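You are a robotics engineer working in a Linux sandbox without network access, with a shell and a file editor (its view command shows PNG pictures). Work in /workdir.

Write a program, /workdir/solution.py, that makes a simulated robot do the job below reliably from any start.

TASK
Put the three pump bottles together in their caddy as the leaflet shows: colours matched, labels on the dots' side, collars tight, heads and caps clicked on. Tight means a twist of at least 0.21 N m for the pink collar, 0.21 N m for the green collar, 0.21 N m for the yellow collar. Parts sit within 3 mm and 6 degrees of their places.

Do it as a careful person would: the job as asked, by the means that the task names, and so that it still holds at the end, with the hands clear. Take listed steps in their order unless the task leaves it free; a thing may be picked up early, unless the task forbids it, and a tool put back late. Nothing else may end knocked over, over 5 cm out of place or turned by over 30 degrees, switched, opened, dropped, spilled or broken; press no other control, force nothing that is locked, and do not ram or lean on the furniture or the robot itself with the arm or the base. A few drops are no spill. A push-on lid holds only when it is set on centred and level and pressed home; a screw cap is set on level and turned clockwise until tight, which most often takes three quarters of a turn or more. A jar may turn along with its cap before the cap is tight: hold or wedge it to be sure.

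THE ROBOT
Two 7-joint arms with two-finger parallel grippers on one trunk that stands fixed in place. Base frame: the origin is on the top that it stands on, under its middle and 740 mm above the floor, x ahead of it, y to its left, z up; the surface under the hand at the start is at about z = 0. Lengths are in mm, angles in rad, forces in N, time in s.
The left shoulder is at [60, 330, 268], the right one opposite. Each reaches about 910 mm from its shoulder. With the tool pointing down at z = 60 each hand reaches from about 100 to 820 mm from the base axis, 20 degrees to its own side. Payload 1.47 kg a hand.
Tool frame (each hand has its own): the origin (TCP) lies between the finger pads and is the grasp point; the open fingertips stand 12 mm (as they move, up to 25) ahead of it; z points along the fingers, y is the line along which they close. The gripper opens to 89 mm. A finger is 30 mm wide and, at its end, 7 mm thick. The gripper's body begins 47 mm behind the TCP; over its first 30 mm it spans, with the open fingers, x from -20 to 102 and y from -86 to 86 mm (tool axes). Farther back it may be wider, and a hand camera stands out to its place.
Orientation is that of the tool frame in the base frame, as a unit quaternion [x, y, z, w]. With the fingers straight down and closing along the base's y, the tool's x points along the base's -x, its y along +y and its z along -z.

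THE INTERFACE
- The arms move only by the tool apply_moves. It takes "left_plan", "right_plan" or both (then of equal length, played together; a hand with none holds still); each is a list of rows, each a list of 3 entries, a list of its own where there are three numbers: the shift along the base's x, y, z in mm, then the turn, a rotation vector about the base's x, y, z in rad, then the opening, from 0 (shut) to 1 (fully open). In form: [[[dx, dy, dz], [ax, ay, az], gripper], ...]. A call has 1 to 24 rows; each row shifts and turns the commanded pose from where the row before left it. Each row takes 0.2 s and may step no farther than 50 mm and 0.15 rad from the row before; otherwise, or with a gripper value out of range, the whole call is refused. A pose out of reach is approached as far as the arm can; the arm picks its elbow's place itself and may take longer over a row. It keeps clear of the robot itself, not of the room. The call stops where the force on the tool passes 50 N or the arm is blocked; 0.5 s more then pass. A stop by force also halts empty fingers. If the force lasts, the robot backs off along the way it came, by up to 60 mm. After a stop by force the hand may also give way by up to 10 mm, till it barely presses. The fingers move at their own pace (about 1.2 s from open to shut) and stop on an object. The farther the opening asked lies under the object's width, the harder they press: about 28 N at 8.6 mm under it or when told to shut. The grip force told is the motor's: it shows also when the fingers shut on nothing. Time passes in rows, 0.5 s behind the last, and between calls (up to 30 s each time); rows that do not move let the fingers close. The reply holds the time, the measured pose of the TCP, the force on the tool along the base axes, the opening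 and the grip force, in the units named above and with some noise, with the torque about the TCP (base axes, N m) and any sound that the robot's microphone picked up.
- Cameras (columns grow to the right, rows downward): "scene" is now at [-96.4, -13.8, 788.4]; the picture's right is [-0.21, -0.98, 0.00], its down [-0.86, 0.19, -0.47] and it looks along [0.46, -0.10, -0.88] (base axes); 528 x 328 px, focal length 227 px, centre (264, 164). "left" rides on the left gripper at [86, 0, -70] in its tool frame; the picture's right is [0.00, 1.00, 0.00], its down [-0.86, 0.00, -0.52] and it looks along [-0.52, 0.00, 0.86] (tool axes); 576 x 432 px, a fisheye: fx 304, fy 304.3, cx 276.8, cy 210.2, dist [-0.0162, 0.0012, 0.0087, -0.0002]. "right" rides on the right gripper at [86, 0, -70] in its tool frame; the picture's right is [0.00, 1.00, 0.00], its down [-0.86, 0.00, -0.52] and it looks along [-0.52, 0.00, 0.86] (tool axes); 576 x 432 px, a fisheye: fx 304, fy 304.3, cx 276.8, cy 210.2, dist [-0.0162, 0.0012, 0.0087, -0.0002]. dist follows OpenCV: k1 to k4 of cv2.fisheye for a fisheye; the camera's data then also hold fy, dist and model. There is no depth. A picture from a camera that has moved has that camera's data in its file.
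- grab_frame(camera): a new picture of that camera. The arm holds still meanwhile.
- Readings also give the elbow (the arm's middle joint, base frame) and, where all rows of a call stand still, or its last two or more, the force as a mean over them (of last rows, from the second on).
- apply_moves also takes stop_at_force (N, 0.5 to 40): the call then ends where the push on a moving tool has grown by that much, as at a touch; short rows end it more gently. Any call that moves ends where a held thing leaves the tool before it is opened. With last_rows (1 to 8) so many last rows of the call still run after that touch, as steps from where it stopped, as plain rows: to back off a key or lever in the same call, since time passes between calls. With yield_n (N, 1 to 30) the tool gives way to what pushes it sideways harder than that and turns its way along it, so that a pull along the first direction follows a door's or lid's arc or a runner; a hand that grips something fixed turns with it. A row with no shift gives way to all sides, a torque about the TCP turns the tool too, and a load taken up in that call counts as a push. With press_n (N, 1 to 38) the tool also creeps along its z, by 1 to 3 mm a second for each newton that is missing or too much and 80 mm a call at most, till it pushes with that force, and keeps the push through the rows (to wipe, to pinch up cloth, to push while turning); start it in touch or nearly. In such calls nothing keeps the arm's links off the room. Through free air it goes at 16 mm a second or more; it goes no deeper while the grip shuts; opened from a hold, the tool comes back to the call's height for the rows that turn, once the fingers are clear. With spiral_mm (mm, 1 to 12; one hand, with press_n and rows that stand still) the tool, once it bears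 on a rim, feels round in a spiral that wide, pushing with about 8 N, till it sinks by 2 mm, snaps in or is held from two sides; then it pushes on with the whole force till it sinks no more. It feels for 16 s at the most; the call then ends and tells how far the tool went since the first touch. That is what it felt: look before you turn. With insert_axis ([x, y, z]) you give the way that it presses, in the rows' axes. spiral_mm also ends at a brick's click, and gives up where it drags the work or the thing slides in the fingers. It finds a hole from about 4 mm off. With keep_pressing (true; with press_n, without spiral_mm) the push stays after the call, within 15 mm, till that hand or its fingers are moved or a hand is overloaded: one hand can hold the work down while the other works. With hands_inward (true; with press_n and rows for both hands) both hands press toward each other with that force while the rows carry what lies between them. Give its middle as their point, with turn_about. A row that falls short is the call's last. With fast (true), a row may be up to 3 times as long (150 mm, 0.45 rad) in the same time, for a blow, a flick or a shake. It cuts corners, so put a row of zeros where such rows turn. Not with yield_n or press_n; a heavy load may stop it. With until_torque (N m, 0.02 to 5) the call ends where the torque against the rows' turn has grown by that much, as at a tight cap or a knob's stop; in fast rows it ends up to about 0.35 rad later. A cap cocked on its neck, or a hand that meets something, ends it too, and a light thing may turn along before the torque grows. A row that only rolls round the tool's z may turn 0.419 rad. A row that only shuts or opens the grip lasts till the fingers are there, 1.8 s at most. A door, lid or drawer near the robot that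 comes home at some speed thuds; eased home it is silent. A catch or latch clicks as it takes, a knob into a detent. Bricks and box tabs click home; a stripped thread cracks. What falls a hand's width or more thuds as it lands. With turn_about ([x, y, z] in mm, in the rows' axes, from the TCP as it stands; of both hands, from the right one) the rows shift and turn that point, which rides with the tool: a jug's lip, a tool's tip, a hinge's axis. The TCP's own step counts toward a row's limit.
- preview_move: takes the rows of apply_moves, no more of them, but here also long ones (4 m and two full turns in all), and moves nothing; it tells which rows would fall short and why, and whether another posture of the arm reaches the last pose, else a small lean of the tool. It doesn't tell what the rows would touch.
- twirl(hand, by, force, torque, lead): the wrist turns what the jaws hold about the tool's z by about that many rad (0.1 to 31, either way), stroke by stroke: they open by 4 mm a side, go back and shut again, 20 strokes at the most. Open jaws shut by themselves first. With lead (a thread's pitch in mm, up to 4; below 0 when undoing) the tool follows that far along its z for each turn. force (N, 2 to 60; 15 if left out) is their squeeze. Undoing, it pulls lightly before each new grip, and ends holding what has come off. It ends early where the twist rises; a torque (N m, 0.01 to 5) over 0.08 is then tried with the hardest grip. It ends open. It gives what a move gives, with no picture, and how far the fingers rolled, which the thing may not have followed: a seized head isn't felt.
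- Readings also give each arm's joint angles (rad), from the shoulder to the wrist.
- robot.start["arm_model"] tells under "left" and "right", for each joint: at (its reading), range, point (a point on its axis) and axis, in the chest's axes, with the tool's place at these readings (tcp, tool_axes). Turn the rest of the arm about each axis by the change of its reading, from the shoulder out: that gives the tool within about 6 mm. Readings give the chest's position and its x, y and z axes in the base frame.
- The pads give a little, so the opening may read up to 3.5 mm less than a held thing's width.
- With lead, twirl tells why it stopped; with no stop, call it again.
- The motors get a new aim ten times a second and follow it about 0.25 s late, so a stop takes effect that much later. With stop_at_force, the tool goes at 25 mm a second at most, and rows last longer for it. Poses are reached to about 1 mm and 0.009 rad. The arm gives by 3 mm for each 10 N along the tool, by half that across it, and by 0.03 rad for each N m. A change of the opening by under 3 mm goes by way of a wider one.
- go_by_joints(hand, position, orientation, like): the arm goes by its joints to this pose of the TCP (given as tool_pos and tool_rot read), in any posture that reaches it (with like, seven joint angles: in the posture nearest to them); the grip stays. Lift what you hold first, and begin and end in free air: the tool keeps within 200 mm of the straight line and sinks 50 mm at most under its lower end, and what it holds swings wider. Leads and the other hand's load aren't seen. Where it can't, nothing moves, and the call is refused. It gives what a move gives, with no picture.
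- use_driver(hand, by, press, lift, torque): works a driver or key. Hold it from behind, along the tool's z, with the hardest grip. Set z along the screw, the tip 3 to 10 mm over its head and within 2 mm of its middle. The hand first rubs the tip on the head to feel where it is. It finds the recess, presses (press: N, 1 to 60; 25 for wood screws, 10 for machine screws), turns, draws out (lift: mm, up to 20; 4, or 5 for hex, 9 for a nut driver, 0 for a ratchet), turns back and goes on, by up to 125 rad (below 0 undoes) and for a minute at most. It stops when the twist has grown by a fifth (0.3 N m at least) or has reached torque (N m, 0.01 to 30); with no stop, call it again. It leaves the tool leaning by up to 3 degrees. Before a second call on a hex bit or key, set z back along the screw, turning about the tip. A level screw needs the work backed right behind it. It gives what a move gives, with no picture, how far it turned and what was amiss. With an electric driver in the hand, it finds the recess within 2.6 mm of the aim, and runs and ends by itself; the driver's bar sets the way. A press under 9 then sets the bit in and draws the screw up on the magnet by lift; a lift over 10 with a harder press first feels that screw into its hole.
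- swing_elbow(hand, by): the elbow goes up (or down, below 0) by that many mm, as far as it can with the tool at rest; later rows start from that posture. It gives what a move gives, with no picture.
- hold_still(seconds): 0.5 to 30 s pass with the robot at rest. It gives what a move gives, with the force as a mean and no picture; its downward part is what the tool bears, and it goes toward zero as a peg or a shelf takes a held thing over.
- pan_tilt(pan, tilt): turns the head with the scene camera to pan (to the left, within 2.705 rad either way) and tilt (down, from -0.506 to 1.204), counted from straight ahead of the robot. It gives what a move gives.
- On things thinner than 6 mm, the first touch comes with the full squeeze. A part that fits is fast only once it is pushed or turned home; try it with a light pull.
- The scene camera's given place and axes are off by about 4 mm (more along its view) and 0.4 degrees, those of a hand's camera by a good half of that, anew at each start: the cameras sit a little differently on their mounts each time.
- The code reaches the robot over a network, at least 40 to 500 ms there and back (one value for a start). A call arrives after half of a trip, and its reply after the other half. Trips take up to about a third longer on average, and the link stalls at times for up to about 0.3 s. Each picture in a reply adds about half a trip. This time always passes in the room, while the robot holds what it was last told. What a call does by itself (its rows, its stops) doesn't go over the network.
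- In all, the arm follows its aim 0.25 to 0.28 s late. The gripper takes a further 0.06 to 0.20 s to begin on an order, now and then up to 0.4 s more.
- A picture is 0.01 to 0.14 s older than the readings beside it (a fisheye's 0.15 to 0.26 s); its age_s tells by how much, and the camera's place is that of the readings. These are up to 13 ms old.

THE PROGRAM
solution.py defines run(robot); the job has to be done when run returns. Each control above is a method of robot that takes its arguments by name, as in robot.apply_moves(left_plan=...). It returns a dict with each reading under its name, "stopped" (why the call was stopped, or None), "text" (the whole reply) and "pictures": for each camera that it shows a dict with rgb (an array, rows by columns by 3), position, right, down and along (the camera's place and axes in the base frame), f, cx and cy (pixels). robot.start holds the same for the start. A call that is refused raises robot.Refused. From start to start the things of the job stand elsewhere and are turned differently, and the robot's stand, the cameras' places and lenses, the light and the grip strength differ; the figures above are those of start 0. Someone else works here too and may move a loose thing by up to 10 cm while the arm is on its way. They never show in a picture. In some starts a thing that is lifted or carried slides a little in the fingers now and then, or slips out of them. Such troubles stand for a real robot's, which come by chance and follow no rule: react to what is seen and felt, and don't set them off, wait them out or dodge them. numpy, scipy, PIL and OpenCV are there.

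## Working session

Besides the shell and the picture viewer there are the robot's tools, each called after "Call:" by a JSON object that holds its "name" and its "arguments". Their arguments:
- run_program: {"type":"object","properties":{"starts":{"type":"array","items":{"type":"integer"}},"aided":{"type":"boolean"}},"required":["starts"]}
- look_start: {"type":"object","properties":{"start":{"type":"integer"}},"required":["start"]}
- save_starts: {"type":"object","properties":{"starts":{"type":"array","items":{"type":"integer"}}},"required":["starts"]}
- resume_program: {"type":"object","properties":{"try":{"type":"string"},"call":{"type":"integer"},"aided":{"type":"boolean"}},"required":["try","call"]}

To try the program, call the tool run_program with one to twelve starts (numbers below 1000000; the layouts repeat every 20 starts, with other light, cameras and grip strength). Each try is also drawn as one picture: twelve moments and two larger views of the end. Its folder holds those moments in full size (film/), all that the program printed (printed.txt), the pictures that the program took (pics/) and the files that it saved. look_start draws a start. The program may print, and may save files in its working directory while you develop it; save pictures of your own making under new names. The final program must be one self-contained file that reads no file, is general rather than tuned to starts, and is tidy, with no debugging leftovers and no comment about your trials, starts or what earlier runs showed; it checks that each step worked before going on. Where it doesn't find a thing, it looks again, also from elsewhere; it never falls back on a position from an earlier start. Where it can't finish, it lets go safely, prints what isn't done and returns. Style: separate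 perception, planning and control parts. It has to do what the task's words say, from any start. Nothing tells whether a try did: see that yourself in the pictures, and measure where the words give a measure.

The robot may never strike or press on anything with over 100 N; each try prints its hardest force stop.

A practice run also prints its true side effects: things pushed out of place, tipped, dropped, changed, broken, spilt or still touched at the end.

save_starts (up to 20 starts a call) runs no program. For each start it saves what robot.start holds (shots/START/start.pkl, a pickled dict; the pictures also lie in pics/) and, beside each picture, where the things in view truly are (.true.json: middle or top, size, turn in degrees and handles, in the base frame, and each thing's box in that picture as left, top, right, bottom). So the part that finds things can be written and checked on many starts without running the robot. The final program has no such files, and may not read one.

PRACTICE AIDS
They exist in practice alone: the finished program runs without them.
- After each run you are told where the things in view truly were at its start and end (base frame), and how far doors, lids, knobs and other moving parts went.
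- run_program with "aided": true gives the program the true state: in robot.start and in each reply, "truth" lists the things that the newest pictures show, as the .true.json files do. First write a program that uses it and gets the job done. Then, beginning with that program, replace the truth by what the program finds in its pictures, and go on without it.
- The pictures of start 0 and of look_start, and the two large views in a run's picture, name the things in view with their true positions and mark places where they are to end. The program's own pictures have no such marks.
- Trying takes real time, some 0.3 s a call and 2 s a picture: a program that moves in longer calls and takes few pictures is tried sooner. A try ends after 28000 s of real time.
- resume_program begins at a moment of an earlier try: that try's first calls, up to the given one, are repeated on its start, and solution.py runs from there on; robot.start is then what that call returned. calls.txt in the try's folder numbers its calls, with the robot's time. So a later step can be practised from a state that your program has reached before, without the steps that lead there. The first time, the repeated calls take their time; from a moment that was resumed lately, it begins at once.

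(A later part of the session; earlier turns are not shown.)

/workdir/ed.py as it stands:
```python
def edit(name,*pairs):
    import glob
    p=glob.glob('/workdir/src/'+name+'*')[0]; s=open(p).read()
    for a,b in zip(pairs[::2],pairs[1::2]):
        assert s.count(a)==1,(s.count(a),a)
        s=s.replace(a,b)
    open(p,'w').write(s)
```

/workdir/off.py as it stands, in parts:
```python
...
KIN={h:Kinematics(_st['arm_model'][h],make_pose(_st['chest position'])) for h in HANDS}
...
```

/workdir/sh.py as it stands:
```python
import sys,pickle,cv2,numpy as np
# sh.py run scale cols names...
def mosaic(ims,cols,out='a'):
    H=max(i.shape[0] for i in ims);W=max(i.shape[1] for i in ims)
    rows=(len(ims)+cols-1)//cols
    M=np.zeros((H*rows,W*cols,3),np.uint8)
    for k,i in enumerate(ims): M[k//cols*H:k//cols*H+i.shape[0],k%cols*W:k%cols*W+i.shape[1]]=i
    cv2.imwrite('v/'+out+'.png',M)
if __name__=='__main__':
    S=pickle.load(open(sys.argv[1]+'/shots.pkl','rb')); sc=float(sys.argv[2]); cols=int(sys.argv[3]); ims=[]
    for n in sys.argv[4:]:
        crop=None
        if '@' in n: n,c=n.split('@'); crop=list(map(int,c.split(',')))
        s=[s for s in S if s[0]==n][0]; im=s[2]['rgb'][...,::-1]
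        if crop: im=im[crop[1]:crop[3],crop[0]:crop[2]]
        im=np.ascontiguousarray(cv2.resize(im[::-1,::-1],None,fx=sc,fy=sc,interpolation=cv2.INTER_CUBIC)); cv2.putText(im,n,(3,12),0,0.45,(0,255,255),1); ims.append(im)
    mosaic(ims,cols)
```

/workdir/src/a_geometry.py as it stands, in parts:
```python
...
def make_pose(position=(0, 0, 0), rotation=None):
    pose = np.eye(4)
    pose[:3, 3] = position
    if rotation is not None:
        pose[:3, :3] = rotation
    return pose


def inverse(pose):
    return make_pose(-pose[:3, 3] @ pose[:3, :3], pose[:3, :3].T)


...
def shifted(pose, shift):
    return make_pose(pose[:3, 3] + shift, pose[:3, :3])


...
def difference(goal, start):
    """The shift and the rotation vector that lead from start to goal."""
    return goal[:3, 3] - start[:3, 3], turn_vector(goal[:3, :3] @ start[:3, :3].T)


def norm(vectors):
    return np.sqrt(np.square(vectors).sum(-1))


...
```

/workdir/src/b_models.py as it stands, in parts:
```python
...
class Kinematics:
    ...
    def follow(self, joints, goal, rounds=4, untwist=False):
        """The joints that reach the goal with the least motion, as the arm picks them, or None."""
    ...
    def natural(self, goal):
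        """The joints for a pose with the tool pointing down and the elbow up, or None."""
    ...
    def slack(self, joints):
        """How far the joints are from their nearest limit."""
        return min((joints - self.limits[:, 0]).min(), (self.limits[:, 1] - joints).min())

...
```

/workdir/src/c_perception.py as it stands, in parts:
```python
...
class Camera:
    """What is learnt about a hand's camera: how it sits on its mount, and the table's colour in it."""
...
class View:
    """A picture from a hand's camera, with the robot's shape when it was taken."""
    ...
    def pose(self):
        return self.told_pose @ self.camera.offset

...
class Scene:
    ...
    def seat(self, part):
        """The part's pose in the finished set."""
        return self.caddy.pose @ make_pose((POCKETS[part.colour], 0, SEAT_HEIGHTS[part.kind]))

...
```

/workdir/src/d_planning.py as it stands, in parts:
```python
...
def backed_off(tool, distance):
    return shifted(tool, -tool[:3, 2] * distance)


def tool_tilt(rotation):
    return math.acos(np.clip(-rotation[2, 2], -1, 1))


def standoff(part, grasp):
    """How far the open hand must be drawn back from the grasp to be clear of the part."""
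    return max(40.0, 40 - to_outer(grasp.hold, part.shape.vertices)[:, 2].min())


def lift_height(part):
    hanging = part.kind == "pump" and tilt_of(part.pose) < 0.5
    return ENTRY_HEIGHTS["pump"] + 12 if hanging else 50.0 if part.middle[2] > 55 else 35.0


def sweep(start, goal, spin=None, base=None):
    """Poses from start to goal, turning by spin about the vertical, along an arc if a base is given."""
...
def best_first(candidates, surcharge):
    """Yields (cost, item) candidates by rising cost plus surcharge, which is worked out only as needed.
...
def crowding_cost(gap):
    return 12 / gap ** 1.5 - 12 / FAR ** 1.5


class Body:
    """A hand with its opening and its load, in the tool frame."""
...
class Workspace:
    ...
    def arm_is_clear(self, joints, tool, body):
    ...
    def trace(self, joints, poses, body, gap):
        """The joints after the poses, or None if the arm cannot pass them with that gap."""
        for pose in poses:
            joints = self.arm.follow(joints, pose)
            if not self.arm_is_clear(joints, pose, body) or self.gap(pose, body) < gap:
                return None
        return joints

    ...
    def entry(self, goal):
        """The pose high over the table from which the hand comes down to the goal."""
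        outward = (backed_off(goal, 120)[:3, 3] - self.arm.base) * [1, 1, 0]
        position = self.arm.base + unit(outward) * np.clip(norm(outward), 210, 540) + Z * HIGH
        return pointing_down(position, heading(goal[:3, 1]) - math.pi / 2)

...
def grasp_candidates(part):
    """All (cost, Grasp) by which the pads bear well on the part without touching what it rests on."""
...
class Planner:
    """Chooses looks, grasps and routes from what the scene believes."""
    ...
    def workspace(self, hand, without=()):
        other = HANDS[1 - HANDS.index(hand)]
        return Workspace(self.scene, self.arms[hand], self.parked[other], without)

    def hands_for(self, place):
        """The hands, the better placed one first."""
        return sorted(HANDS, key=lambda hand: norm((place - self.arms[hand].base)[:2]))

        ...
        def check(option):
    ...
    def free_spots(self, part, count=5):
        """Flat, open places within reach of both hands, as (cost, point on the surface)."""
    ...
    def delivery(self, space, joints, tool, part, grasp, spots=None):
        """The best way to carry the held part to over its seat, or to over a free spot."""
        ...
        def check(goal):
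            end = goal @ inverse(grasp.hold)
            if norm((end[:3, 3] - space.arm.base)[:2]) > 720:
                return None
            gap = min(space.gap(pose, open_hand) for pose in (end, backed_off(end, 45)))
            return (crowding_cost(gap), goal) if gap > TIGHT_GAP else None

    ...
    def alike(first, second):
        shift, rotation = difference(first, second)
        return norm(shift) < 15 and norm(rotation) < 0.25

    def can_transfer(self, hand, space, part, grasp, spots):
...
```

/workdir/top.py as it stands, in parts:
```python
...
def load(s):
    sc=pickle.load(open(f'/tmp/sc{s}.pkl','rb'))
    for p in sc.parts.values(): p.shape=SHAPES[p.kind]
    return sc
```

View /workdir/v/a.png

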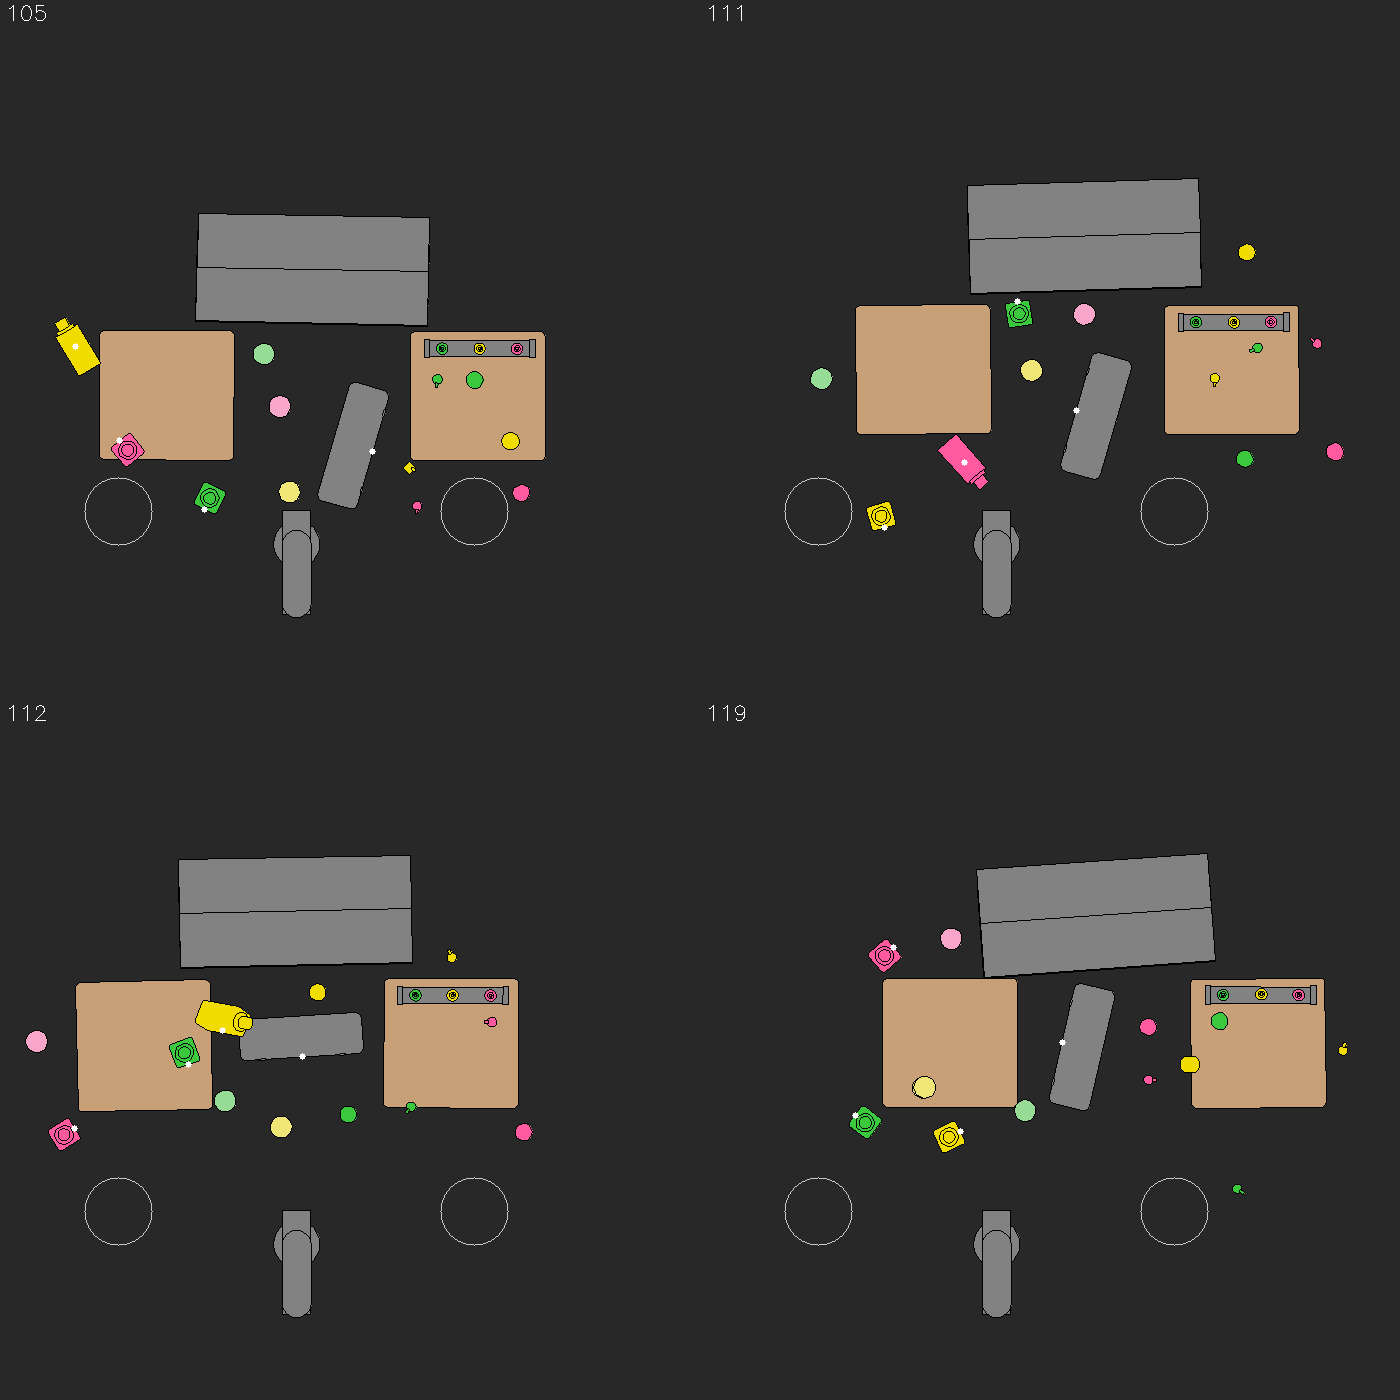

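```bash
cd /workdir && cat > t5.py <<'E'
from top import *
import collections
for s,k,c in((105,'collar','yellow'),(111,'collar','green'),(112,'collar','pink'),(119,'head','green')):
    sc=load(s)
    for kk in STEPS[:STEPS.index(k)]:
        for cc in COLOURS: sc.parts[kk,cc].pose=sc.seat(sc.parts[kk,cc])
    p=sc.parts[k,c]; pl=Planner(sc,KIN); print(s,p.middle,[round(norm((p.middle-a.base)[:2])) for a in KIN.values()])
    cands=sorted(grasp_candidates(p),key=lambda x:x[0]); print(len(cands))
    sp=pl.workspace('right',[p]); cnt=collections.Counter()
    for i,(cost,g) in enumerate(cands):
        tool=p.pose@inverse(g.hold); b=Body(g.width+14); gap=sp.gap(tool,b)
        if gap<2: cnt['gap']+=1; continue
        e=sp.entry(tool); q=sp.arm.natural(e)
        if q is None: cnt['entry']+=1; continue
        q=sp.arm.follow(q,tool,12)
        if q is None: cnt['ik']+=1; continue
        if not sp.arm_is_clear(q,tool,b): cnt['arm %d %d'%(sp.arm.slack(q)<.06,abs(q[5])<.12)]+=1; continue
        cnt['ok']+=1
        if cnt['ok']<4: print('  ',i,round(cost,1),round(np.degrees(tool_tilt(tool))),round(gap,1),q, pl.can_transfer('right',sp,p,g._replace(opening=g.width+14),pl.free_spots(p)))
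    print(cnt)
E
python3 t5.py
```

```text
105 [ 191.58 -397.37   14.49] [739, 148]
1586
   722 11.0 19 2.4 [-0.52 -0.49 -0.09  3.09  0.08  0.85 -2.66] True
   724 11.0 19 2.4 [-0.52 -0.49 -0.09  3.09  0.08  0.85  0.48] True
   959 11.8 36 2.8 [-0.22 -0.39  0.48  3.09 -0.35  0.88  2.65] True
Counter({'gap': 1381, 'arm 1 0': 161, 'ok': 36, 'ik': 6, 'entry': 2})
111 [ 158.97 -461.02    9.04] [797, 164]
1680
   291 9.8 15 8.1 [-0.92 -0.43  0.04  3.1  -0.03  0.73 -0.12] True
   295 9.8 15 8.1 [-0.93 -0.43 -0.01  3.1   0.01  0.74  0.04] True
   411 10.1 15 12.4 [-0.92 -0.44  0.04  3.1  -0.03  0.74 -0.12] True
Counter({'arm 1 0': 748, 'gap': 558, 'ok': 275, 'entry': 58, 'ik': 41})
112 [ 208.57 -421.56    9.03] [766, 174]
1680
   288 9.8 15 8.0 [-0.54 -0.41  0.12  3.09 -0.11  0.7   2.76] True
   289 9.8 15 8.0 [-0.54 -0.41  0.12  3.09 -0.11  0.7  -0.38] True
   292 9.8 15 8.0 [-0.55 -0.39  0.07  3.07 -0.06  0.72  2.93] True
Counter({'arm 1 0': 765, 'gap': 476, 'ok': 322, 'entry': 70, 'ik': 47})
119 [ 103.33 -446.56    7.5 ] [778, 124]
1240
   536 11.5 30 6.5 [-1.43 -0.38 -0.27  3.08  0.2   0.89 -2.77] True
   537 11.5 30 6.5 [-1.43 -0.38 -0.27  3.08  0.2   0.89  0.37] True
   564 11.6 30 6.5 [-1.37 -0.32 -0.19  3.04  0.17  0.91 -2.89] True
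Counter({'gap': 841, 'arm 1 0': 219, 'ok': 104, 'ik': 51, 'entry': 25})
```

```bash
cd /workdir && python3 - <<'E'
from ed import edit
edit('d_','''    def route_from_entry(self, goal, body):
        entry = self.entry(goal)
        joints = self.arm.natural(entry)
        if joints is None or self.gap(entry, body) < TRAVEL_GAP:
            return None
        if not self.arm_is_clear(self.arm.follow(joints, goal, 12), goal, body):
            return None
        return self.route(joints, entry, goal, body)
''','''    def reaches(self, goal, body):
        """Whether the arm can take up the pose, coming from its entry."""
        if norm((goal[:3, 3] - self.arm.base)[:2]) > REACH:
            return False
        entry = self.entry(goal)
        joints = self.arm.natural(entry)
        return (joints is not None and self.arm_is_clear(self.arm.follow(joints, goal, 12), goal, body)
                and self.gap(entry, body) >= TRAVEL_GAP)

    def route_from_entry(self, goal, body):
        entry = self.entry(goal)
        return self.route(self.arm.natural(entry), entry, goal, body) if self.reaches(goal, body) else None
''',
'''STRIDE, TURN_STRIDE''','''REACH = 720.0
STRIDE, TURN_STRIDE''',
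'''            if norm((end[:3, 3] - space.arm.base)[:2]) > 720:
                return None
            gap = min(space.gap(pose, open_hand) for pose in (end, backed_off(end, 45)))
            return (crowding_cost(gap), goal) if gap > TIGHT_GAP else None
''','''            gap = min(space.gap(pose, open_hand) for pose in (end, backed_off(end, 45)))
            return (crowding_cost(gap), goal) if gap > TIGHT_GAP and space.reaches(end, open_hand) else None
''',
'''            if space.route_from_entry(end, open_hand) is None:
                continue
''','',
'''        spaces = {hand: self.workspace(hand, [part]) for hand in self.hands_for(part.middle)}
        nearest = next(iter(spaces.values()))
''','''        ranges = {hand: norm((part.middle - arm.base)[:2]) for hand, arm in self.arms.items()}
        spaces = {hand: self.workspace(hand, [part]) for hand in HANDS if ranges[hand] < REACH}
''',
'''        def check(grasp):
            tool = part.pose @ inverse(grasp.hold)
''','''        def check(option):
            hand, grasp = option
            space, tool = spaces[hand], part.pose @ inverse(grasp.hold)
''',
'gap = nearest.gap(tool, body)','gap = space.gap(tool, body)',
'[nearest.gap(backed_off','[space.gap(backed_off',
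'''            if not verdicts:
                return None
''','''            if not verdicts or not space.reaches(tool, body):
                return None
''',
'''            return cost + 4 * sum(self.alike(tool, failed) for _, failed in self.failures), grasp

        for grasp in itertools.islice(best_first(grasp_candidates(part), check), 150):
            for hand, space in spaces.items():
                if self.can_transfer(hand, space, part, grasp, spots):
                    return hand, grasp
        return None
''','''            return cost + 4 * sum(self.alike(tool, failed) for failed in self.failures), (hand, grasp)

        options = [(cost + ranges[hand] / 600, (hand, grasp)) for cost, grasp in grasp_candidates(part) for hand in spaces]
        for hand, grasp in itertools.islice(best_first(options, check), 400):
            if self.can_transfer(spaces[hand], part, grasp, spots):
                return hand, grasp
        return None
''',
'def can_transfer(self, hand, space,','def can_transfer(self, space,',
'''        if norm((tool[:3, 3] - space.arm.base)[:2]) > 720:
            return False
        route = space.route_from_entry(hover''','''        route = space.route_from_entry(hover''')
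E
(timeout 500 python3 t4.py 100 101 103 104 105 106 > /tmp/o1 2>&1 & timeout 500 python3 t4.py 110 111 112 113 117 119 > /tmp/o2 2>&1; wait); cat /tmp/o1 /tmp/o2
```

```text
100
    25s
    green bottle l tilt15>seat gap6.5 op60 3.7s look 255 0.0s
    pink pump r tilt0>seat gap5.6 op27 2.3s look 220 0.0s
    green pump r tilt0>seat gap5.8 op27 2.3s look 220 0.0s
    green collar r tilt15>15 gap7.8 op45 5.2s look 150 0.0s
    green head r tilt15>15 gap6.6 op31 1.4s look 150 0.0s
101
    27s
    pink pump r tilt0>seat gap5.7 op27 2.2s look 220 0.0s
    green pump r tilt0>seat gap5.7 op27 4.1s look 220 0.0s
    pink collar l tilt0>seat gap12.7 op45 2.3s look 150 0.0s
    green collar r tilt22>23 gap14.5 op45 4.4s look None 0.0s
    green head r tilt0>seat gap2.4 op31 2.2s look 150 0.0s
    yellow cap l tilt23>22 gap23.0 op53 0.7s look 150 0.0s
    yellow cap r tilt40>52 gap9.2 op53 2.0s look 150 0.0s
103
    52s
    pink pump r tilt0>seat gap5.6 op27 2.2s look 220 0.0s
    green pump r tilt0>seat gap5.8 op27 2.3s look 220 0.0s
    green collar r tilt7>8 gap13.7 op45 32.4s look 150 0.0s
    pink head r tilt22>23 gap12.4 op31 1.9s look None 0.0s
    green head r tilt52>15 gap6.0 op42 0.9s look 150 0.0s
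    yellow head l tilt0>seat gap7.0 op26 3.7s look 150 0.0s
    green cap l tilt45>seat gap25.0 op53 0.3s look 150 0.0s
104
    22s
    green bottle r tilt8>8 gap15.0 op60 0.7s look None 0.0s
    green bottle r tilt30>60 gap25.0 op60 0.6s look 150 0.0s
    pink pump r tilt0>seat gap5.7 op27 2.2s look 220 0.0s
    green pump r tilt0>seat gap5.7 op27 4.1s look 220 0.0s
    pink collar r tilt15>15 gap9.5 op45 3.3s look 150 0.0s
    green head r tilt0>seat gap2.3 op25 1.1s look 150 0.0s
    yellow head r tilt0>seat gap4.9 op26 0.7s look 150 0.0s
105
    46s
    pink bottle r tilt8>seat gap12.6 op60 0.4s look None 0.0s
    yellow bottle l tilt38>52 gap22.8 op60 0.1s look 150 0.0s
    pink pump r tilt0>seat gap5.6 op27 2.4s look 220 0.0s
    green pump r tilt0>seat gap5.7 op27 4.0s look 220 0.0s
    yellow pump r tilt0>seat gap5.7 op27 2.0s look 220 0.0s
    pink collar r tilt38>38 gap6.1 op45 2.5s look None 0.0s
    green collar l tilt15>15 gap10.9 op45 6.5s look 150 0.0s
    yellow collar r tilt23>23 gap10.5 op45 2.5s look 150 0.0s
    pink head r tilt37>38 gap4.5 op32 6.1s look None 0.0s
    pink head r tilt0>seat gap10.7 op31 3.9s look 150 0.0s
    green head l tilt15>15 gap9.7 op31 4.4s look 150 0.0s
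    yellow head r tilt53>15 gap5.0 op36 0.8s look 185 0.1s
    yellow cap l tilt0>seat gap4.7 op53 2.5s look 185 0.1s
106
    19s
    pink bottle l tilt15>seat gap25.0 op60 0.3s look 150 0.0s
    green bottle l tilt37>52 gap23.4 op60 0.2s look 150 0.0s
    pink pump r tilt0>seat gap5.7 op27 2.3s look 220 0.0s
    green pump r tilt0>seat gap5.8 op27 4.1s look 220 0.0s
    yellow pump r tilt0>seat gap5.8 op27 2.0s look 220 0.0s
    pink head r tilt7>8 gap7.8 op38 1.6s look 150 0.0s
    green head r tilt8>52 gap10.6 op44 0.3s look 150 0.0s
    yellow cap l tilt37>52 gap14.0 op53 0.2s look 150 0.0s
110
    46s
    pink bottle r tilt8>seat gap14.2 op60 0.4s look None 0.0s
    pink pump r tilt0>seat gap5.6 op27 2.2s look 220 0.0s
    green pump r tilt0>seat gap5.7 op27 2.2s look 220 0.0s
    yellow pump r tilt8>seat gap3.9 op27 6.3s look 220 0.0s
    yellow collar r tilt23>23 gap9.1 op45 4.9s look 150 0.0s
    yellow collar l tilt0>seat gap12.9 op45 5.7s look 150 0.0s
    pink head r tilt30>30 gap7.6 op37 1.3s look None 0.0s
    green head l tilt15>15 gap6.1 op33 12.5s look None 0.0s
    yellow head r tilt22>23 gap9.9 op43 0.7s look None 0.0s
    yellow head l tilt30>37 gap7.5 op43 3.2s look 150 0.0s
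111
    19s
    pink bottle l tilt0>0 gap25.0 op60 0.6s look 150 0.0s
    pink bottle l tilt0>0 gap25.0 op60 0.6s look 150 0.0s
    pink bottle l tilt0>0 gap25.0 op60 0.6s look 150 0.0s
    yellow bottle l tilt23>seat gap25.0 op60 0.3s look None 0.0s
    pink pump r tilt0>seat gap5.6 op27 2.2s look 220 0.0s
    green pump r tilt0>seat gap5.7 op27 2.3s look 220 0.0s
    green collar r tilt15>15 gap12.4 op45 1.7s look 150 0.0s
    green head r tilt15>15 gap7.9 op43 3.2s look 150 0.0s
112
    25s
    pink bottle l tilt8>seat gap25.0 op60 0.2s look 150 0.1s
    yellow bottle l tilt16>38 gap17.2 op60 0.8s look 150 0.0s
    pink pump r tilt0>seat gap5.7 op27 2.2s look 220 0.0s
    green pump r tilt0>seat gap5.7 op27 4.1s look 220 0.0s
    pink collar r tilt15>15 gap12.4 op45 1.6s look 150 0.0s
    yellow collar r tilt0>seat gap4.4 op45 2.9s look 150 0.0s
    pink head r tilt23>23 gap4.2 op35 3.9s look 150 0.0s
    yellow head r tilt7>8 gap6.0 op31 1.3s look 150 0.0s
113
    26s
    green bottle l tilt45>45 gap20.7 op60 0.2s look 150 0.0s
    yellow bottle r tilt8>seat gap23.6 op60 8.2s look 150 0.0s
    pink pump r tilt0>seat gap5.6 op27 2.2s look 220 0.0s
    green pump r tilt0>seat gap5.8 op27 2.3s look 220 0.0s
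    green collar r tilt17>seat gap19.6 op45 0.4s look 150 0.0s
    yellow head r tilt15>15 gap4.9 op31 3.6s look 150 0.0s
117
    26s
    green bottle l tilt45>45 gap21.3 op60 2.3s look 150 0.0s
    yellow bottle l tilt8>8 gap2.7 op53 3.9s look 150 0.0s
    yellow bottle l tilt38>52 gap13.0 op60 0.5s look 150 0.0s
    pink pump r tilt0>seat gap5.7 op27 2.2s look 220 0.0s
    green pump r tilt0>seat gap5.7 op27 3.6s look 220 0.0s
    yellow pump r tilt0>seat gap5.7 op27 2.0s look 220 0.0s
    pink head l tilt7>8 gap7.7 op44 2.2s look None 0.0s
119
    26s
    pink bottle r tilt8>seat gap25.0 op60 6.6s look 150 0.0s
    pink pump r tilt0>seat gap5.6 op27 2.1s look 220 0.0s
    green pump r tilt0>seat gap5.6 op27 2.0s look 220 0.0s
    green collar r tilt15>15 gap6.7 op45 2.9s look 150 0.0s
    yellow collar r tilt30>seat gap13.6 op45 0.3s look 150 0.0s
    green head r tilt30>30 gap6.5 op31 1.7s look None 0.0s
    pink cap l tilt0>seat gap3.8 op53 0.9s look 150 0.1s
```

```bash
cd /workdir && cat > t5.py <<'E'
from top import *
import collections
sc=load(111); p=sc.parts['bottle','pink']; pl=Planner(sc,KIN)
for it in range(2):
    print(p.pose.round(2))
    cands=sorted(grasp_candidates(p),key=lambda x:x[0]); print(len(cands))
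    for h in HANDS:
        sp=pl.workspace(h,[p]); cnt=collections.Counter()
        for i,(cost,g) in enumerate(cands):
            if cost>15: break
            tool=p.pose@inverse(g.hold); b=Body(g.width+14); gap=sp.gap(tool,b)
            if gap<2: cnt['gap']+=1; continue
            if not sp.reaches(tool,b): cnt['reach']+=1; continue
            cnt['ok']+=1
            if cnt['ok']<4: print('  ',h,i,round(cost,1),round(np.degrees(tool_tilt(tool))),round(gap,1), pl.can_transfer(sp,p,g._replace(opening=g.width+14),pl.free_spots(p)))
        print(h,cnt)
    h,g=pl.grasp(p); tool=p.pose@inverse(g.hold); sp=pl.workspace(h,[p])
    q=sp.route_from_entry(backed_off(tool,standoff(p,g)),Body(g.opening)).joints; lifted=shifted(tool,Z*lift_height(p)); q=sp.trace(q,sweep(backed_off(tool,standoff(p,g)),tool)+sweep(tool,lifted),Body(g.opening),1)
    p.pose=pl.delivery(sp,q,lifted,p,g).goal
E
python3 t5.py
```

```text
[[  0.65   0.    -0.76 189.85]
 [ -0.76   0.    -0.65  91.98]
 [  0.     1.     0.    23.02]
 [  0.     0.     0.     1.  ]]
176
left Counter({'gap': 40})
right Counter({'gap': 40})
[[  0.5    0.    -0.87 175.94]
 [ -0.87   0.    -0.5  120.75]
 [  0.     1.     0.    22.9 ]
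 [  0.     0.     0.     1.  ]]
176
left Counter({'gap': 40})
right Counter({'gap': 40})
```

```bash
cd /workdir && python3 - <<'E'
from off import *
for s in (100,104):
    shots=pickle.load(open(f'runs/010_start{s}/shots.pkl','rb'))
    for n,h,p,_,r in shots[::5]:
        v=View(p,Camera(),None,0); T=make_pose(r[h+'_tool_pos'],Rotation.from_quat(r[h+'_tool_rot']).as_matrix())
        d,w=difference(v.told_pose@inverse(CAMERA_MOUNT),T); print(s,n,h,d,w*1000)
print(p['position'],p['right'],r[h+'_tool_rot'],[k for k in r if not k.startswith(('left','right'))])
E
ls runs/006_start15 runs/007_start15 runs/009_start15; cut -c1-260 runs/006_start15/log.txt | grep -v fine | head -60; tail -5 runs/006_start15/calls.txt | cut -c1-200
```

```text
100 sr0 right [ 0.73 -0.23  0.47] [ 1.27 -1.49 -1.15]
100 sr5 right [ 0.84 -0.31  0.58] [ 0.92  0.07 -1.15]
100 pink pump head0 right [ 0.84 -0.    0.58] [ 2.28 -0.79 -1.23]
100 sl1 left [ 0.88 -0.3  -0.2 ] [ 1.2  -1.21 -0.35]
100 sl6 left [ 0.88 -0.6  -0.82] [ 0.77 -0.5   1.03]
100 yellow travel cap1 left [ 1.   -0.08 -0.58] [ 0.42 -0.54 -2.05]
104 sr0 right [ 0.19 -0.74  0.63] [ 1.36 -1.39 -0.22]
104 sr5 right [ 0.34 -0.47  0.45] [ 0.39 -1.43 -0.89]
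104 pink pump head0 right [ 0.41 -0.81  0.68] [ 1.25 -0.93 -0.87]
104 sl1 left [ 0.05 -0.88 -0.53] [ 0.36 -1.14 -0.07]
104 sl6 left [ 0.08 -0.78 -0.52] [ 1.02 -1.28 -1.8 ]
104 yellow travel cap1 left [ 0.09 -0.68 -0.82] [ 1.33 -3.15 -1.56]
[366.9 441.9 255.9] [0.96 0.29 0.  ] [0.593, 0.805, -0.001, -0.001] ['stopped', 'taken', 'time_s', 'chest position', 'chest axes', 'head pan, tilt']
runs/006_start15:
calls.txt
film.png
log.txt
printed.txt
shots.pkl
solution.py

runs/007_start15:
calls.txt
film.png
log.txt
printed.txt
shots.pkl
solution.py

runs/009_start15:
calls.txt
film.png
log.txt
printed.txt
solution.py
grasp 15.7 [487.7, 320.5, 86.2] F [-0.3, 0.8, 0.4] M [-0.02, 0.0, -0.02] w 46.1 26.6 {} ([488.0, 320.0, 61.0], 162.0, 0)
lift 17.2 [483.9, 321.3, 199.6] F [-0.6, 0.2, -0.1] M [0.01, 0.01, 0.01] w 46.1 26.8 {} ([485.0, 321.0, 175.0], 162.0, 0)
over 28.3 [395.0, -74.1, 130.7] F [-0.4, 0.4, -0.1] M [-0.01, -0.01, 0.06] w 46.1 26.0 {} ([395.0, -74.0, 105.0], -90.0, 0)
in 31.3 [394.4, -74.4, 88.3] F [0.3, -2.7, 0.4] M [-0.12, 0.02, 0.01] w 46.1 26.6 {'stopped': "stopped in row 11 (left hand): the force on the tool changed by as much as was asked; the commanded pose now lies on the row's line, as far along as the tool got", '
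open 32.5 [394.2, -72.6, 88.3] F [-0.4, 0.4, 0.1] M [0.02, 0.0, -0.01] w 61.9 0.0 {} ([394.0, -75.0, 63.0], -90.0, 0)
up 34.0 [395.4, -73.8, 219.9] F [-0.1, 0.5, -0.5] M [-0.01, 0.0, 0.01] w 61.9 0.1 {} ([394.0, -75.0, 63.0], -90.0, 0) ([395.0, 0.0, 20.0], -90.0, 0)
grasp 46.8 [463.7, -289.0, 145.8] F [0.3, 0.1, -0.1] M [0.02, -0.03, 0.01] w 13.1 27.3 {} ([463.0, -289.0, 83.0], -90.0, 1)
lift 48.4 [465.0, -288.2, 267.0] F [1.3, -0.8, 0.4] M [0.0, 0.01, 0.0] w 13.1 26.8 {} ([464.0, -288.0, 204.0], -90.0, 1)
mid 56.6 [391.0, -74.2, 179.5] F [0.1, -0.5, -0.5] M [-0.02, -0.01, -0.01] w 13.0 26.6 {} ([390.0, -75.0, 116.0], -89.0, 1)
in 59.0 [392.9, -74.4, 146.2] F [1.1, -0.8, 0.3] M [0.02, -0.02, -0.01] w 13.0 26.4 {'stopped': "stopped in row 9 (right hand): the force on the tool changed by as much as was asked; the commanded pose now lies on the row's line, as far along as the tool got",
open 60.3 [392.4, -74.7, 146.1] F [-0.3, -0.2, 0.4] M [0.02, -0.01, 0.01] w 35.1 0.0 {} ([395.0, -75.0, 83.0], -89.0, 0)
up 62.4 [393.3, -75.3, 219.8] F [-0.6, 0.0, -0.2] M [0.02, -0.01, 0.01] w 35.1 0.0 {} ([395.0, -75.0, 83.0], -89.0, 0) ([395.0, -75.0, 63.0], -90.0, 0)
grasp 70.6 [291.1, -48.6, 27.0] F [-0.8, 0.0, 0.3] M [0.03, 0.0, -0.01] w 30.5 27.2 {} ([291.0, -49.0, 9.0], -139.0, 0)
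over 75.8 [395.5, -75.3, 174.8] F [0.1, -0.6, 0.5] M [0.01, 0.0, -0.01] w 30.5 26.9 {} ([395.0, -75.0, 157.0], -139.0, 0)
on 78.6 [396.6, -76.3, 141.8] F [-0.9, -0.3, -0.1] M [0.04, -0.01, 0.02] w 29.8 26.6 {'stopped': "stopped in row 8 (right hand): the force on the tool changed by as much as was asked; the commanded pose now lies on the row's line, as far along as the tool got"
twirl 99.9 [394.3, -75.5, 140.3] F [-0.3, -0.4, 0.3] M [0.0, 0.02, -0.01] w 45.2 0.1 {'fingers rolled': 7.994, 'strokes': 3} ([396.0, -75.0, 120.0], 127.0, 0) ([396.0, -75.0, 63.0], -90.0, 0) ([395.0, 0.0, 20.0], -90.0, 0)
time_s: 99.9
left_tool_pos: [393.1, 59.7, 200.3]
left_tool_rot: [0.664, 0.665, -0.241, 0.243]
left_wrist_force: [1.0, -0.2, -1.0]
left_mean force: [0.0, -0.06, -0.07]
left_moment: [0.0, 0.02, 0.0]
left_grip_width: 61.9
left_finger_force: 0.1
left_joint angles: [0.67, -0.264, -0.204, 2.541, 0.913, 0.
twirl 139.7 [394.1, -74.8, 136.5] F [-0.3, 0.2, -0.4] M [0.01, -0.02, 0.01] w 45.2 0.0 {'fingers rolled': 7.994, 'strokes': 4} ([395.0, -75.0, 116.0], 28.0, 0) ([395.0, -75.0, 63.0], -92.0, 0) ([395.0, 0.0, 20.0], -90.0, 0)

twirl 170.1 [393.1, -74.2, 133.6] F [0.6, -0.6, 0.0] M [-0.05, -0.01, -0.04] w 45.2 0.0 {'fingers rolled': 7.994, 'strokes': 4} ([395.0, -75.0, 113.0], -70.0, 0) ([395.0, -75.0, 63.0], -92.0, 0) ([395.0, 0.0, 20.0], -90.0, 0)

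grasp 184.9 [220.8, -131.6, 28.9] F [0.2, 0.4, 0.3] M [0.02, 0.02, -0.02] w 16.8 26.6 {} ([222.0, -130.0, 8.0], 138.0, 0)
over 193.5 [394.6, -75.4, 174.9] F [0.0, 0.2, 0.1] M [-0.01, 0.03, -0.04] w 16.8 26.8 {} ([392.0, -76.0, 153.0], -89.0, 0)
touch 195.3 [394.8, -76.0, 171.8] F [-1.0, 0.4, 0.2] M [0.03, -0.01, -0.04] w 16.8 27.6 {'stopped': "stopped in row 4 (right hand): the force on the tool changed by as much as was asked; the commanded pose now lies on the row's line, as far along as the tool g
push 196.8 [394.7, -75.5, 171.7] F [-0.3, -0.5, 4.4] M [-0.03, -0.02, 0.0] w 16.8 26.2 {} ([393.0, -76.0, 150.0], -89.0, 0) ([396.0, -76.0, 82.0], -92.0, 0)
push 198.1 [395.2, -75.5, 170.0] F [-0.7, -0.1, 7.3] M [-0.03, 0.03, -0.03] w 16.8 27.1 {} ([393.0, -75.0, 149.0], -89.0, 0) ([396.0, -76.0, 82.0], -92.0, 0)
push 199.4 [395.7, -75.3, 167.1] F [-1.8, -0.3, 7.7] M [0.05, 0.07, -0.01] w 16.8 26.5 {'heard': 'snap'} ([394.0, -75.0, 146.0], -89.0, 0) ([396.0, -75.0, 83.0], -91.0, 0)
push 200.6 [395.8, -74.4, 165.6] F [-1.7, -1.5, 8.8] M [-0.04, 0.01, -0.02] w 16.8 27.0 {} ([394.0, -74.0, 144.0], -89.0, 0) ([396.0, -75.0, 83.0], -91.0, 1)
push 201.9 [396.7, -74.9, 164.9] F [-3.0, -1.3, 13.1] M [-0.01, 0.06, 0.02] w 16.8 27.0 {} ([395.0, -75.0, 144.0], -89.0, 0) ([397.0, -75.0, 83.0], -91.0, 1)
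push 203.3 [396.2, -75.3, 165.0] F [-0.6, 0.3, 0.7] M [-0.04, 0.02, 0.0] w 16.8 27.0 {'stopped': "stopped in row 3 (right hand): the force on the tool changed by as much as was asked; the commanded pose now lies on the row's line, as far along as the tool got"
up 207.2 [391.6, -75.6, 240.2] F [0.7, -0.9, -0.6] M [0.0, -0.02, -0.02] w 39.7 0.1 {} ([393.0, -75.0, 144.0], -89.0, 0) ([396.0, -75.0, 83.0], -91.0, 0)
grasp 217.8 [297.6, 113.0, 61.4] F [0.2, -0.6, 0.2] M [0.0, -0.03, 0.02] w 38.9 25.5 {} ([299.0, 113.0, 32.0], 19.0, 0)
over 226.4 [395.0, -75.9, 219.9] F [-0.4, -0.2, -0.6] M [0.0, 0.0, 0.0] w 38.9 26.4 {} ([396.0, -76.0, 191.0], 19.0, 0)
touch 230.1 [393.8, -76.1, 159.6] F [0.8, -0.4, -0.7] M [0.01, 0.0, 0.01] w 38.9 25.9 {'stopped': "stopped in row 14 (right hand): the force on the tool changed by as much as was asked; the commanded pose now lies on the row's line, as far along as the tool go
push 231.6 [393.6, -76.6, 157.5] F [-0.1, -0.3, -0.5] M [0.01, 0.02, -0.01] w 38.9 26.2 {} ([395.0, -76.0, 128.0], 19.0, 0) ([395.0, -76.0, 63.0], -90.0, 0)
push 232.8 [394.1, -76.7, 156.5] F [-0.9, 0.8, 3.7] M [0.02, 0.06, -0.01] w 38.9 26.7 {} ([395.0, -76.0, 127.0], 19.0, 0) ([395.0, -76.0, 63.0], -90.0, 0)
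push 234.4 [394.4, -76.0, 156.5] F [-0.5, -0.8, 1.2] M [-0.02, 0.03, 0.01] w 38.9 25.8 {'stopped': "stopped in row 3 (right hand): the force on the tool changed by as much as was asked; the commanded pose now lies on the row's line, as far along as the tool go
push 235.8 [394.6, -75.7, 156.5] F [-1.4, -0.1, 0.7] M [0.01, 0.04, -0.03] w 38.9 26.1 {'stopped': "stopped in row 3 (right hand): the force on the tool changed by as much as was asked; the commanded pose now lies on the row's line, as far along as the tool go
push 237.1 [394.3, -76.0, 156.3] F [-0.1, 0.6, 4.6] M [0.03, 0.05, -0.01] w 38.9 26.1 {} ([396.0, -76.0, 127.0], 19.0, 0) ([395.0, -76.0, 63.0], -90.0, 0)
push 238.5 [394.6, -75.8, 156.4] F [-0.8, -1.8, 1.4] M [-0.03, 0.03, -0.03] w 38.9 25.8 {'stopped': "stopped in row 3 (right hand): the force on the tool changed by as much as was asked; the commanded pose now lies on the row's line, as far along as the tool g
up 242.3 [397.5, -75.2, 257.4] F [0.1, -0.1, -0.4] M [0.03, 0.03, 0.03] w 59.8 0.0 {} ([396.0, -76.0, 127.0], 18.0, 0) ([393.0, -76.0, 144.0], -89.0, 0) ([395.0, -75.0, 113.0], -68.0, 0) ([396.0, -76.0, 83.0], -91.0, 0) ([395.0, -75.0, 63.0], -90.0, 0) ([395.0
117 239.9 s apply_moves
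118 241.2 s apply_moves
119 242.3 s apply_moves
120 242.4 s grab_frame
121 242.6 s grab_frame
```

```bash
cd /workdir && for r in 007 008 009; do echo == $r; grep -n "twirl\|until\|press_n" runs/${r}_start15/solution.py | cut -c1-220 | tail -6; grep -v "fine\|^left\|^right\|^time\|^chest\|^head\|^$" runs/${r}_start15/log.txt | cut -c1-250 | head -24; done
```

```text
== 007
98:    A.still(h,4,press_n=6); A.rep(h,'press',C,U,B)
99:    A.still(h,6,press_n=6); A.rep(h,'press',C,U,B)
101:        A.rows(h,[([0,0,0],[0,0,-0.3])]*2,press_n=5,until_torque=0.15); A.rep(h,'roll cw',C,B)
104:        A.last=robot.twirl(hand=h,by=6.28,force=15,torque=0.3,lead=4); A.rep(h,'twirl',C,B,CD); A.pic('left','t%d'%i)
above 79.1 [394.4, -74.8, 145.4] F [-0.5, -0.2, -0.9] M [-0.02, 0.05, 0.03] w 30.6 26.7 {} ([394.0, -75.0, 128.0], -139.0, 1) ([395.0, -75.0, 83.0], -89.0, 0) ([395.0, -75.0, 63.0], -90.0, 0)
press 80.5 [396.0, -74.6, 139.5] F [-1.5, -1.4, 9.3] M [-0.07, 0.07, 0.01] w 30.6 27.2 {} ([396.0, -74.0, 122.0], -139.0, 0) ([395.0, -75.0, 83.0], -89.0, 1) ([395.0, -75.0, 63.0], -90.0, 1)
press 82.4 [395.9, -74.4, 139.5] F [-1.2, -0.6, 6.2] M [-0.08, 0.0, -0.03] w 30.6 27.1 {} ([396.0, -74.0, 122.0], -139.0, 0) ([395.0, -74.0, 83.0], -89.0, 0) ([395.0, -74.0, 63.0], -90.0, 0)
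roll cw 83.5 [395.2, -74.5, 139.0] F [-0.3, -1.5, 3.0] M [-0.05, 0.0, 0.03] w 30.6 26.7 {} ([395.0, -74.0, 121.0], -173.0, 0) ([395.0, -74.0, 63.0], -90.0, 0)
roll cw 84.5 [395.1, -74.4, 138.7] F [-0.2, -0.9, 3.6] M [0.01, 0.04, 0.02] w 30.6 27.3 {} ([395.0, -74.0, 121.0], 153.0, 0) ([395.0, -74.0, 63.0], -90.0, 0)
roll cw 85.6 [395.5, -74.5, 138.5] F [-1.2, -1.4, 4.4] M [0.05, 0.07, 0.04] w 30.6 26.9 {} ([396.0, -74.0, 121.0], 119.0, 0) ([395.0, -74.0, 63.0], -91.0, 0)
twirl 105.4 [394.8, -74.7, 135.2] F [0.6, 0.8, 0.0] M [0.01, 0.0, -0.01] w 45.2 0.2 {'fingers rolled': 6.283, 'strokes': 3} ([395.0, -75.0, 118.0], 120.0, 0) ([395.0, -75.0, 63.0], -92.0, 0) ([395.0, 0.0, 20.0], -90.0, 0)
twirl 134.6 [394.1, -74.8, 133.1] F [0.8, 0.2, 0.4] M [-0.02, 0.0, -0.01] w 45.2 0.1 {'fingers rolled': 6.283, 'strokes': 3} ([395.0, -75.0, 115.0], 120.0, 0) ([395.0, -75.0, 63.0], -92.0, 0) ([395.0, 0.0, 20.0], -90.0, 0)
twirl 171.0 [395.1, -74.6, 130.2] F [-0.4, 0.4, 0.4] M [-0.03, -0.02, 0.01] w 45.6 0.0 {'stopped': 'the twist at the wrist rose to the torque asked for', 'fingers rolled': 4.608, 'strokes': 4} ([395.0, -75.0, 112.0], -155.0, 0) ([395.0, -75.0, 63.0],
twirl 184.5 [395.2, -74.6, 130.0] F [0.6, -0.2, 0.0] M [0.02, 0.01, 0.01] w 46.2 0.0 {'stopped': 'the twist at the wrist rose to the torque asked for', 'fingers rolled': 0.122, 'strokes': 2} ([395.0, -75.0, 112.0], -153.0, 0) ([395.0, -75.0, 63.0], -
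== 008
100:    A.still(h,6,press_n=15,spiral_mm=4); A.rep(h,'spiral',H,U,B); log([l for l in A.last['text'].split('\n') if not l.startswith(('left','right','chest','head'))])
101:    A.sync(h); A.still(h,4,press_n=20); A.rep(h,'press',H,U,B); A.sync(h); A.still(h); A.rep(h,'rest',H)
103:    A.rows(h,[([0,0,0],[0,0,.1])]*3,until_torque=0.06); A.rep(h,'roll',H,U,B); A.sync(h)
109:        A.still(h,6,press_n=f); A.rep(h,'press%d'%f,K,B)
grasp 197.1 [222.0, -132.4, 28.6] F [-0.5, -0.2, 0.2] M [0.0, -0.01, 0.01] w 16.8 26.9 {} ([223.0, -131.0, 8.0], 139.0, 0)
over 205.5 [396.0, -73.0, 177.2] F [-0.7, -0.4, 0.2] M [-0.02, 0.01, 0.0] w 16.8 27.2 {} ([394.0, -73.0, 156.0], -89.0, 0) ([395.0, -75.0, 82.0], -88.0, 0)
spiral 223.0 [396.6, -72.4, 172.8] F [-0.4, 0.4, 8.4] M [-0.08, 0.05, 0.02] w 16.8 26.9 {'the right tool went since the first touch': [-0.4, -0.1, -0.2]} ([395.0, -72.0, 152.0], -89.0, 1) ([395.0, -75.0, 82.0], -89.0, 0) ([395.0, -75.0, 63.0], -90.0,
['time_s: 223.0', 'the right tool went since the first touch: [-0.4, -0.1, -0.2]']
press 224.5 [399.4, -72.1, 170.0] F [0.6, -0.6, 16.6] M [-0.08, 0.04, -0.01] w 16.8 26.5 {} ([398.0, -72.0, 151.0], -90.0, 14) ([395.0, -75.0, 82.0], -89.0, 0) ([395.0, -75.0, 63.0], -90.0, 0)
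rest 225.5 [399.7, -72.0, 169.9] F [2.0, 0.5, 17.2] M [-0.06, -0.02, 0.06] w 16.8 27.5 {} ([398.0, -72.0, 151.0], -90.0, 14)
pull 226.6 [400.1, -72.0, 170.6] F [0.6, 0.2, 1.4] M [0.0, 0.03, -0.03] w 16.8 26.8 {'stopped': 'stopped in row 2 (right hand): FORCE'} ([399.0, -72.0, 152.0], -90.0, 14) ([394.0, -75.0, 63.0], -90.0, 0)
roll 227.8 [399.6, -72.9, 170.8] F [-0.6, -0.1, 0.5] M [0.02, -0.01, -0.03] w 16.8 26.6 {} ([398.0, -73.0, 152.0], -73.0, 14) ([395.0, -76.0, 83.0], -89.0, 1) ([394.0, -75.0, 63.0], -90.0, 1)
up 231.4 [397.7, -73.8, 238.7] F [-0.5, 0.2, 1.1] M [-0.03, 0.01, 0.01] w 39.3 0.1 {} ([469.0, -44.0, 7.0], 130.0, 90) ([395.0, -75.0, 82.0], -89.0, 0) ([394.0, -75.0, 63.0], -90.0, 0)
grasp 241.6 [298.1, 114.3, 61.4] F [-0.6, 0.5, 0.1] M [0.0, 0.03, -0.05] w 39.0 25.7 {} ([299.0, 114.0, 32.0], 18.0, 0)
over 247.7 [396.0, -74.3, 198.8] F [0.0, 0.5, -0.6] M [0.0, 0.03, 0.0] w 39.0 26.5 {} ([397.0, -74.0, 169.0], 18.0, 0)
touch 249.4 [395.9, -74.2, 181.2] F [0.1, 1.0, 0.0] M [0.03, 0.03, 0.01] w 39.0 26.3 {'stopped': 'stopped in row 5 (right hand): FORCE'} ([397.0, -74.0, 152.0], 18.0, 1)
press4 251.3 [396.2, -74.1, 172.7] F [-0.6, 0.2, -0.3] M [-0.02, -0.02, 0.01] w 39.0 26.4 {} ([397.0, -74.0, 144.0], 18.0, 1) ([395.0, -75.0, 63.0], -90.0, 0)
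press8 253.1 [396.6, -73.9, 159.3] F [-0.9, -2.2, 6.9] M [-0.16, 0.17, -0.01] w 39.0 25.7 {} ([397.0, -74.0, 130.0], 18.0, 2) ([395.0, -75.0, 63.0], -90.0, 0)
press12 255.0 [397.8, -73.7, 155.9] F [-2.6, -3.1, 12.3] M [-0.16, 0.08, 0.08] w 39.0 26.5 {'heard': 'snap'} ([398.0, -74.0, 127.0], 18.0, 2) ([396.0, -74.0, 64.0], -90.0, 2)
press16 256.9 [397.8, -73.6, 155.8] F [-4.6, -3.7, 16.0] M [-0.28, 0.07, 0.06] w 39.0 26.3 {} ([398.0, -74.0, 127.0], 18.0, 2) ([396.0, -74.0, 64.0], -90.0, 2)
press20 258.7 [398.1, -73.5, 155.8] F [-4.9, -5.0, 20.2] M [-0.28, 0.15, 0.05] w 39.0 26.8 {} ([398.0, -73.0, 127.0], 18.0, 2) ([396.0, -74.0, 64.0], -90.0, 2)
press25 260.6 [399.2, -73.2, 153.2] F [-5.0, -6.2, 23.5] M [-0.21, 0.09, 0.05] w 38.7 26.4 {} ([399.0, -73.0, 127.0], 16.0, 2) ([396.0, -74.0, 64.0], -90.0, 2)
rest 261.6 [399.1, -73.2, 153.0] F [-4.0, -5.4, 23.4] M [-0.19, 0.07, 0.09] w 38.7 25.4 {} ([399.0, -73.0, 127.0], 16.0, 2)
pull 262.7 [399.0, -73.7, 153.2] F [-0.4, -0.9, 1.0] M [-0.02, 0.0, 0.02] w 38.7 25.7 {'stopped': 'stopped in row 2 (right hand): FORCE'} ([399.0, -74.0, 127.0], 16.0, 2) ([396.0, -75.0, 64.0], -90.0, 2)
back 263.8 [399.0, -73.7, 153.2] F [0.3, 0.0, 0.7] M [0.0, -0.03, 0.03] w 38.7 26.2 {'stopped': 'stopped in row 2 (right hand): FORCE'} ([399.0, -74.0, 127.0], 16.0, 2) ([396.0, -74.0, 64.0], -90.0, 2)
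up 267.5 [397.5, -74.4, 260.0] F [-0.6, 0.6, 0.1] M [0.0, 0.0, 0.01] w 59.8 0.0 {} ([394.0, -75.0, 126.0], 17.0, 0) ([469.0, -44.0, 7.0], 130.0, 90) ([394.0, -75.0, 112.0], -154.0, 0) ([395.0, -75.0, 82.0], -89.0, 0) ([394.0, -75.0, 63.0], -90.0, 0) 
== 009
jump [-0.2  0.   0.4][ 3 -4 -3]
settle [-1.5  0.5 -0.2][-2  4  2] [-1.5 -0.2  0.1][0 2 0] [-1.4 -0.2  0.1][0 2 0] [-1.4 -0.2  0.1][0 2 0] [-1.4 -0.2  0.1][0 2 0] [-1.5 -0.2  0.1][0 2 0]
  step [0.5, 0, 0] [-0.8 -0.2  0. ][0 2 0]
  step [0.5, 0, 0] [-0.1  0.1  0.2][0 2 0]
  step [0.5, 0, 0] [0.4 0.3 0.6][0 4 0]
  step [-0.5, 0, 0] [-0.3  0.1  0.7][0 2 0]
  step [-0.5, 0, 0] [0.3 0.  0.7][0 2 0]
  step [-0.5, 0, 0] [0.8 0.  0.7][0 2 0]
  step [0, 1, 0] [0.8 0.  0.7][0 2 0]
  step [0, 1, 0] [0.6 0.2 0.8][0 2 0]
  step [0, -1, 0] [0.6 1.1 0.8][0 2 0]
  step [0, -1, 0] [ 0.8 -0.1  0.8][0 2 0]
  step [0, 0, -2] [ 0.8 -0.2  0.1][0 2 0]
  step [0, 0, -2] [ 0.8 -0.3  0.2][0 2 0]
  step [0, 0, -2] [ 0.4 -0.4  1. ][0 2 0]
  step [0, 0, -2] [ 0.2 -0.5  0.3][0 4 0]
  step [0, 0, -2] [ 0.6 -0.3 -1. ][0 2 0]
  step [0, 0, 2] [ 0.4 -0.5  0. ][0 2 0]
  step [0, 0, 2] [0.6 0.6 0.9][0 2 0]
updown [0.9 2.2 1.3][0 2 0] [0.  0.  0.3][-2  4  0] [-0.2  0.   0.4][0 2 0]
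updown [2.6 0.  1.3][0 2 0] [1.  0.4 0.9][0 2 0] [1.  0.4 0.9][0 2 0]
gbj [ 0.   0.  -0.4][-2  4  0] 0.8999999999999986
settle [-0.7  0.6 -0.7][ 0 -6 -4] [-0.4  0.8 -0.5][ 0 -3 -1] [-0.4  0.7 -0.6][ 0 -3 -1] [-0.4  0.7 -0.5][ 0 -3 -1] [-0.4  0.7 -0.5][ 0 -3 -1] [-0.4  0.7 -0.5][ 0 -3 -1]
  step [0.5, 0, 0] [-0.9  0.7 -0.5][ 0 -3 -1]
```

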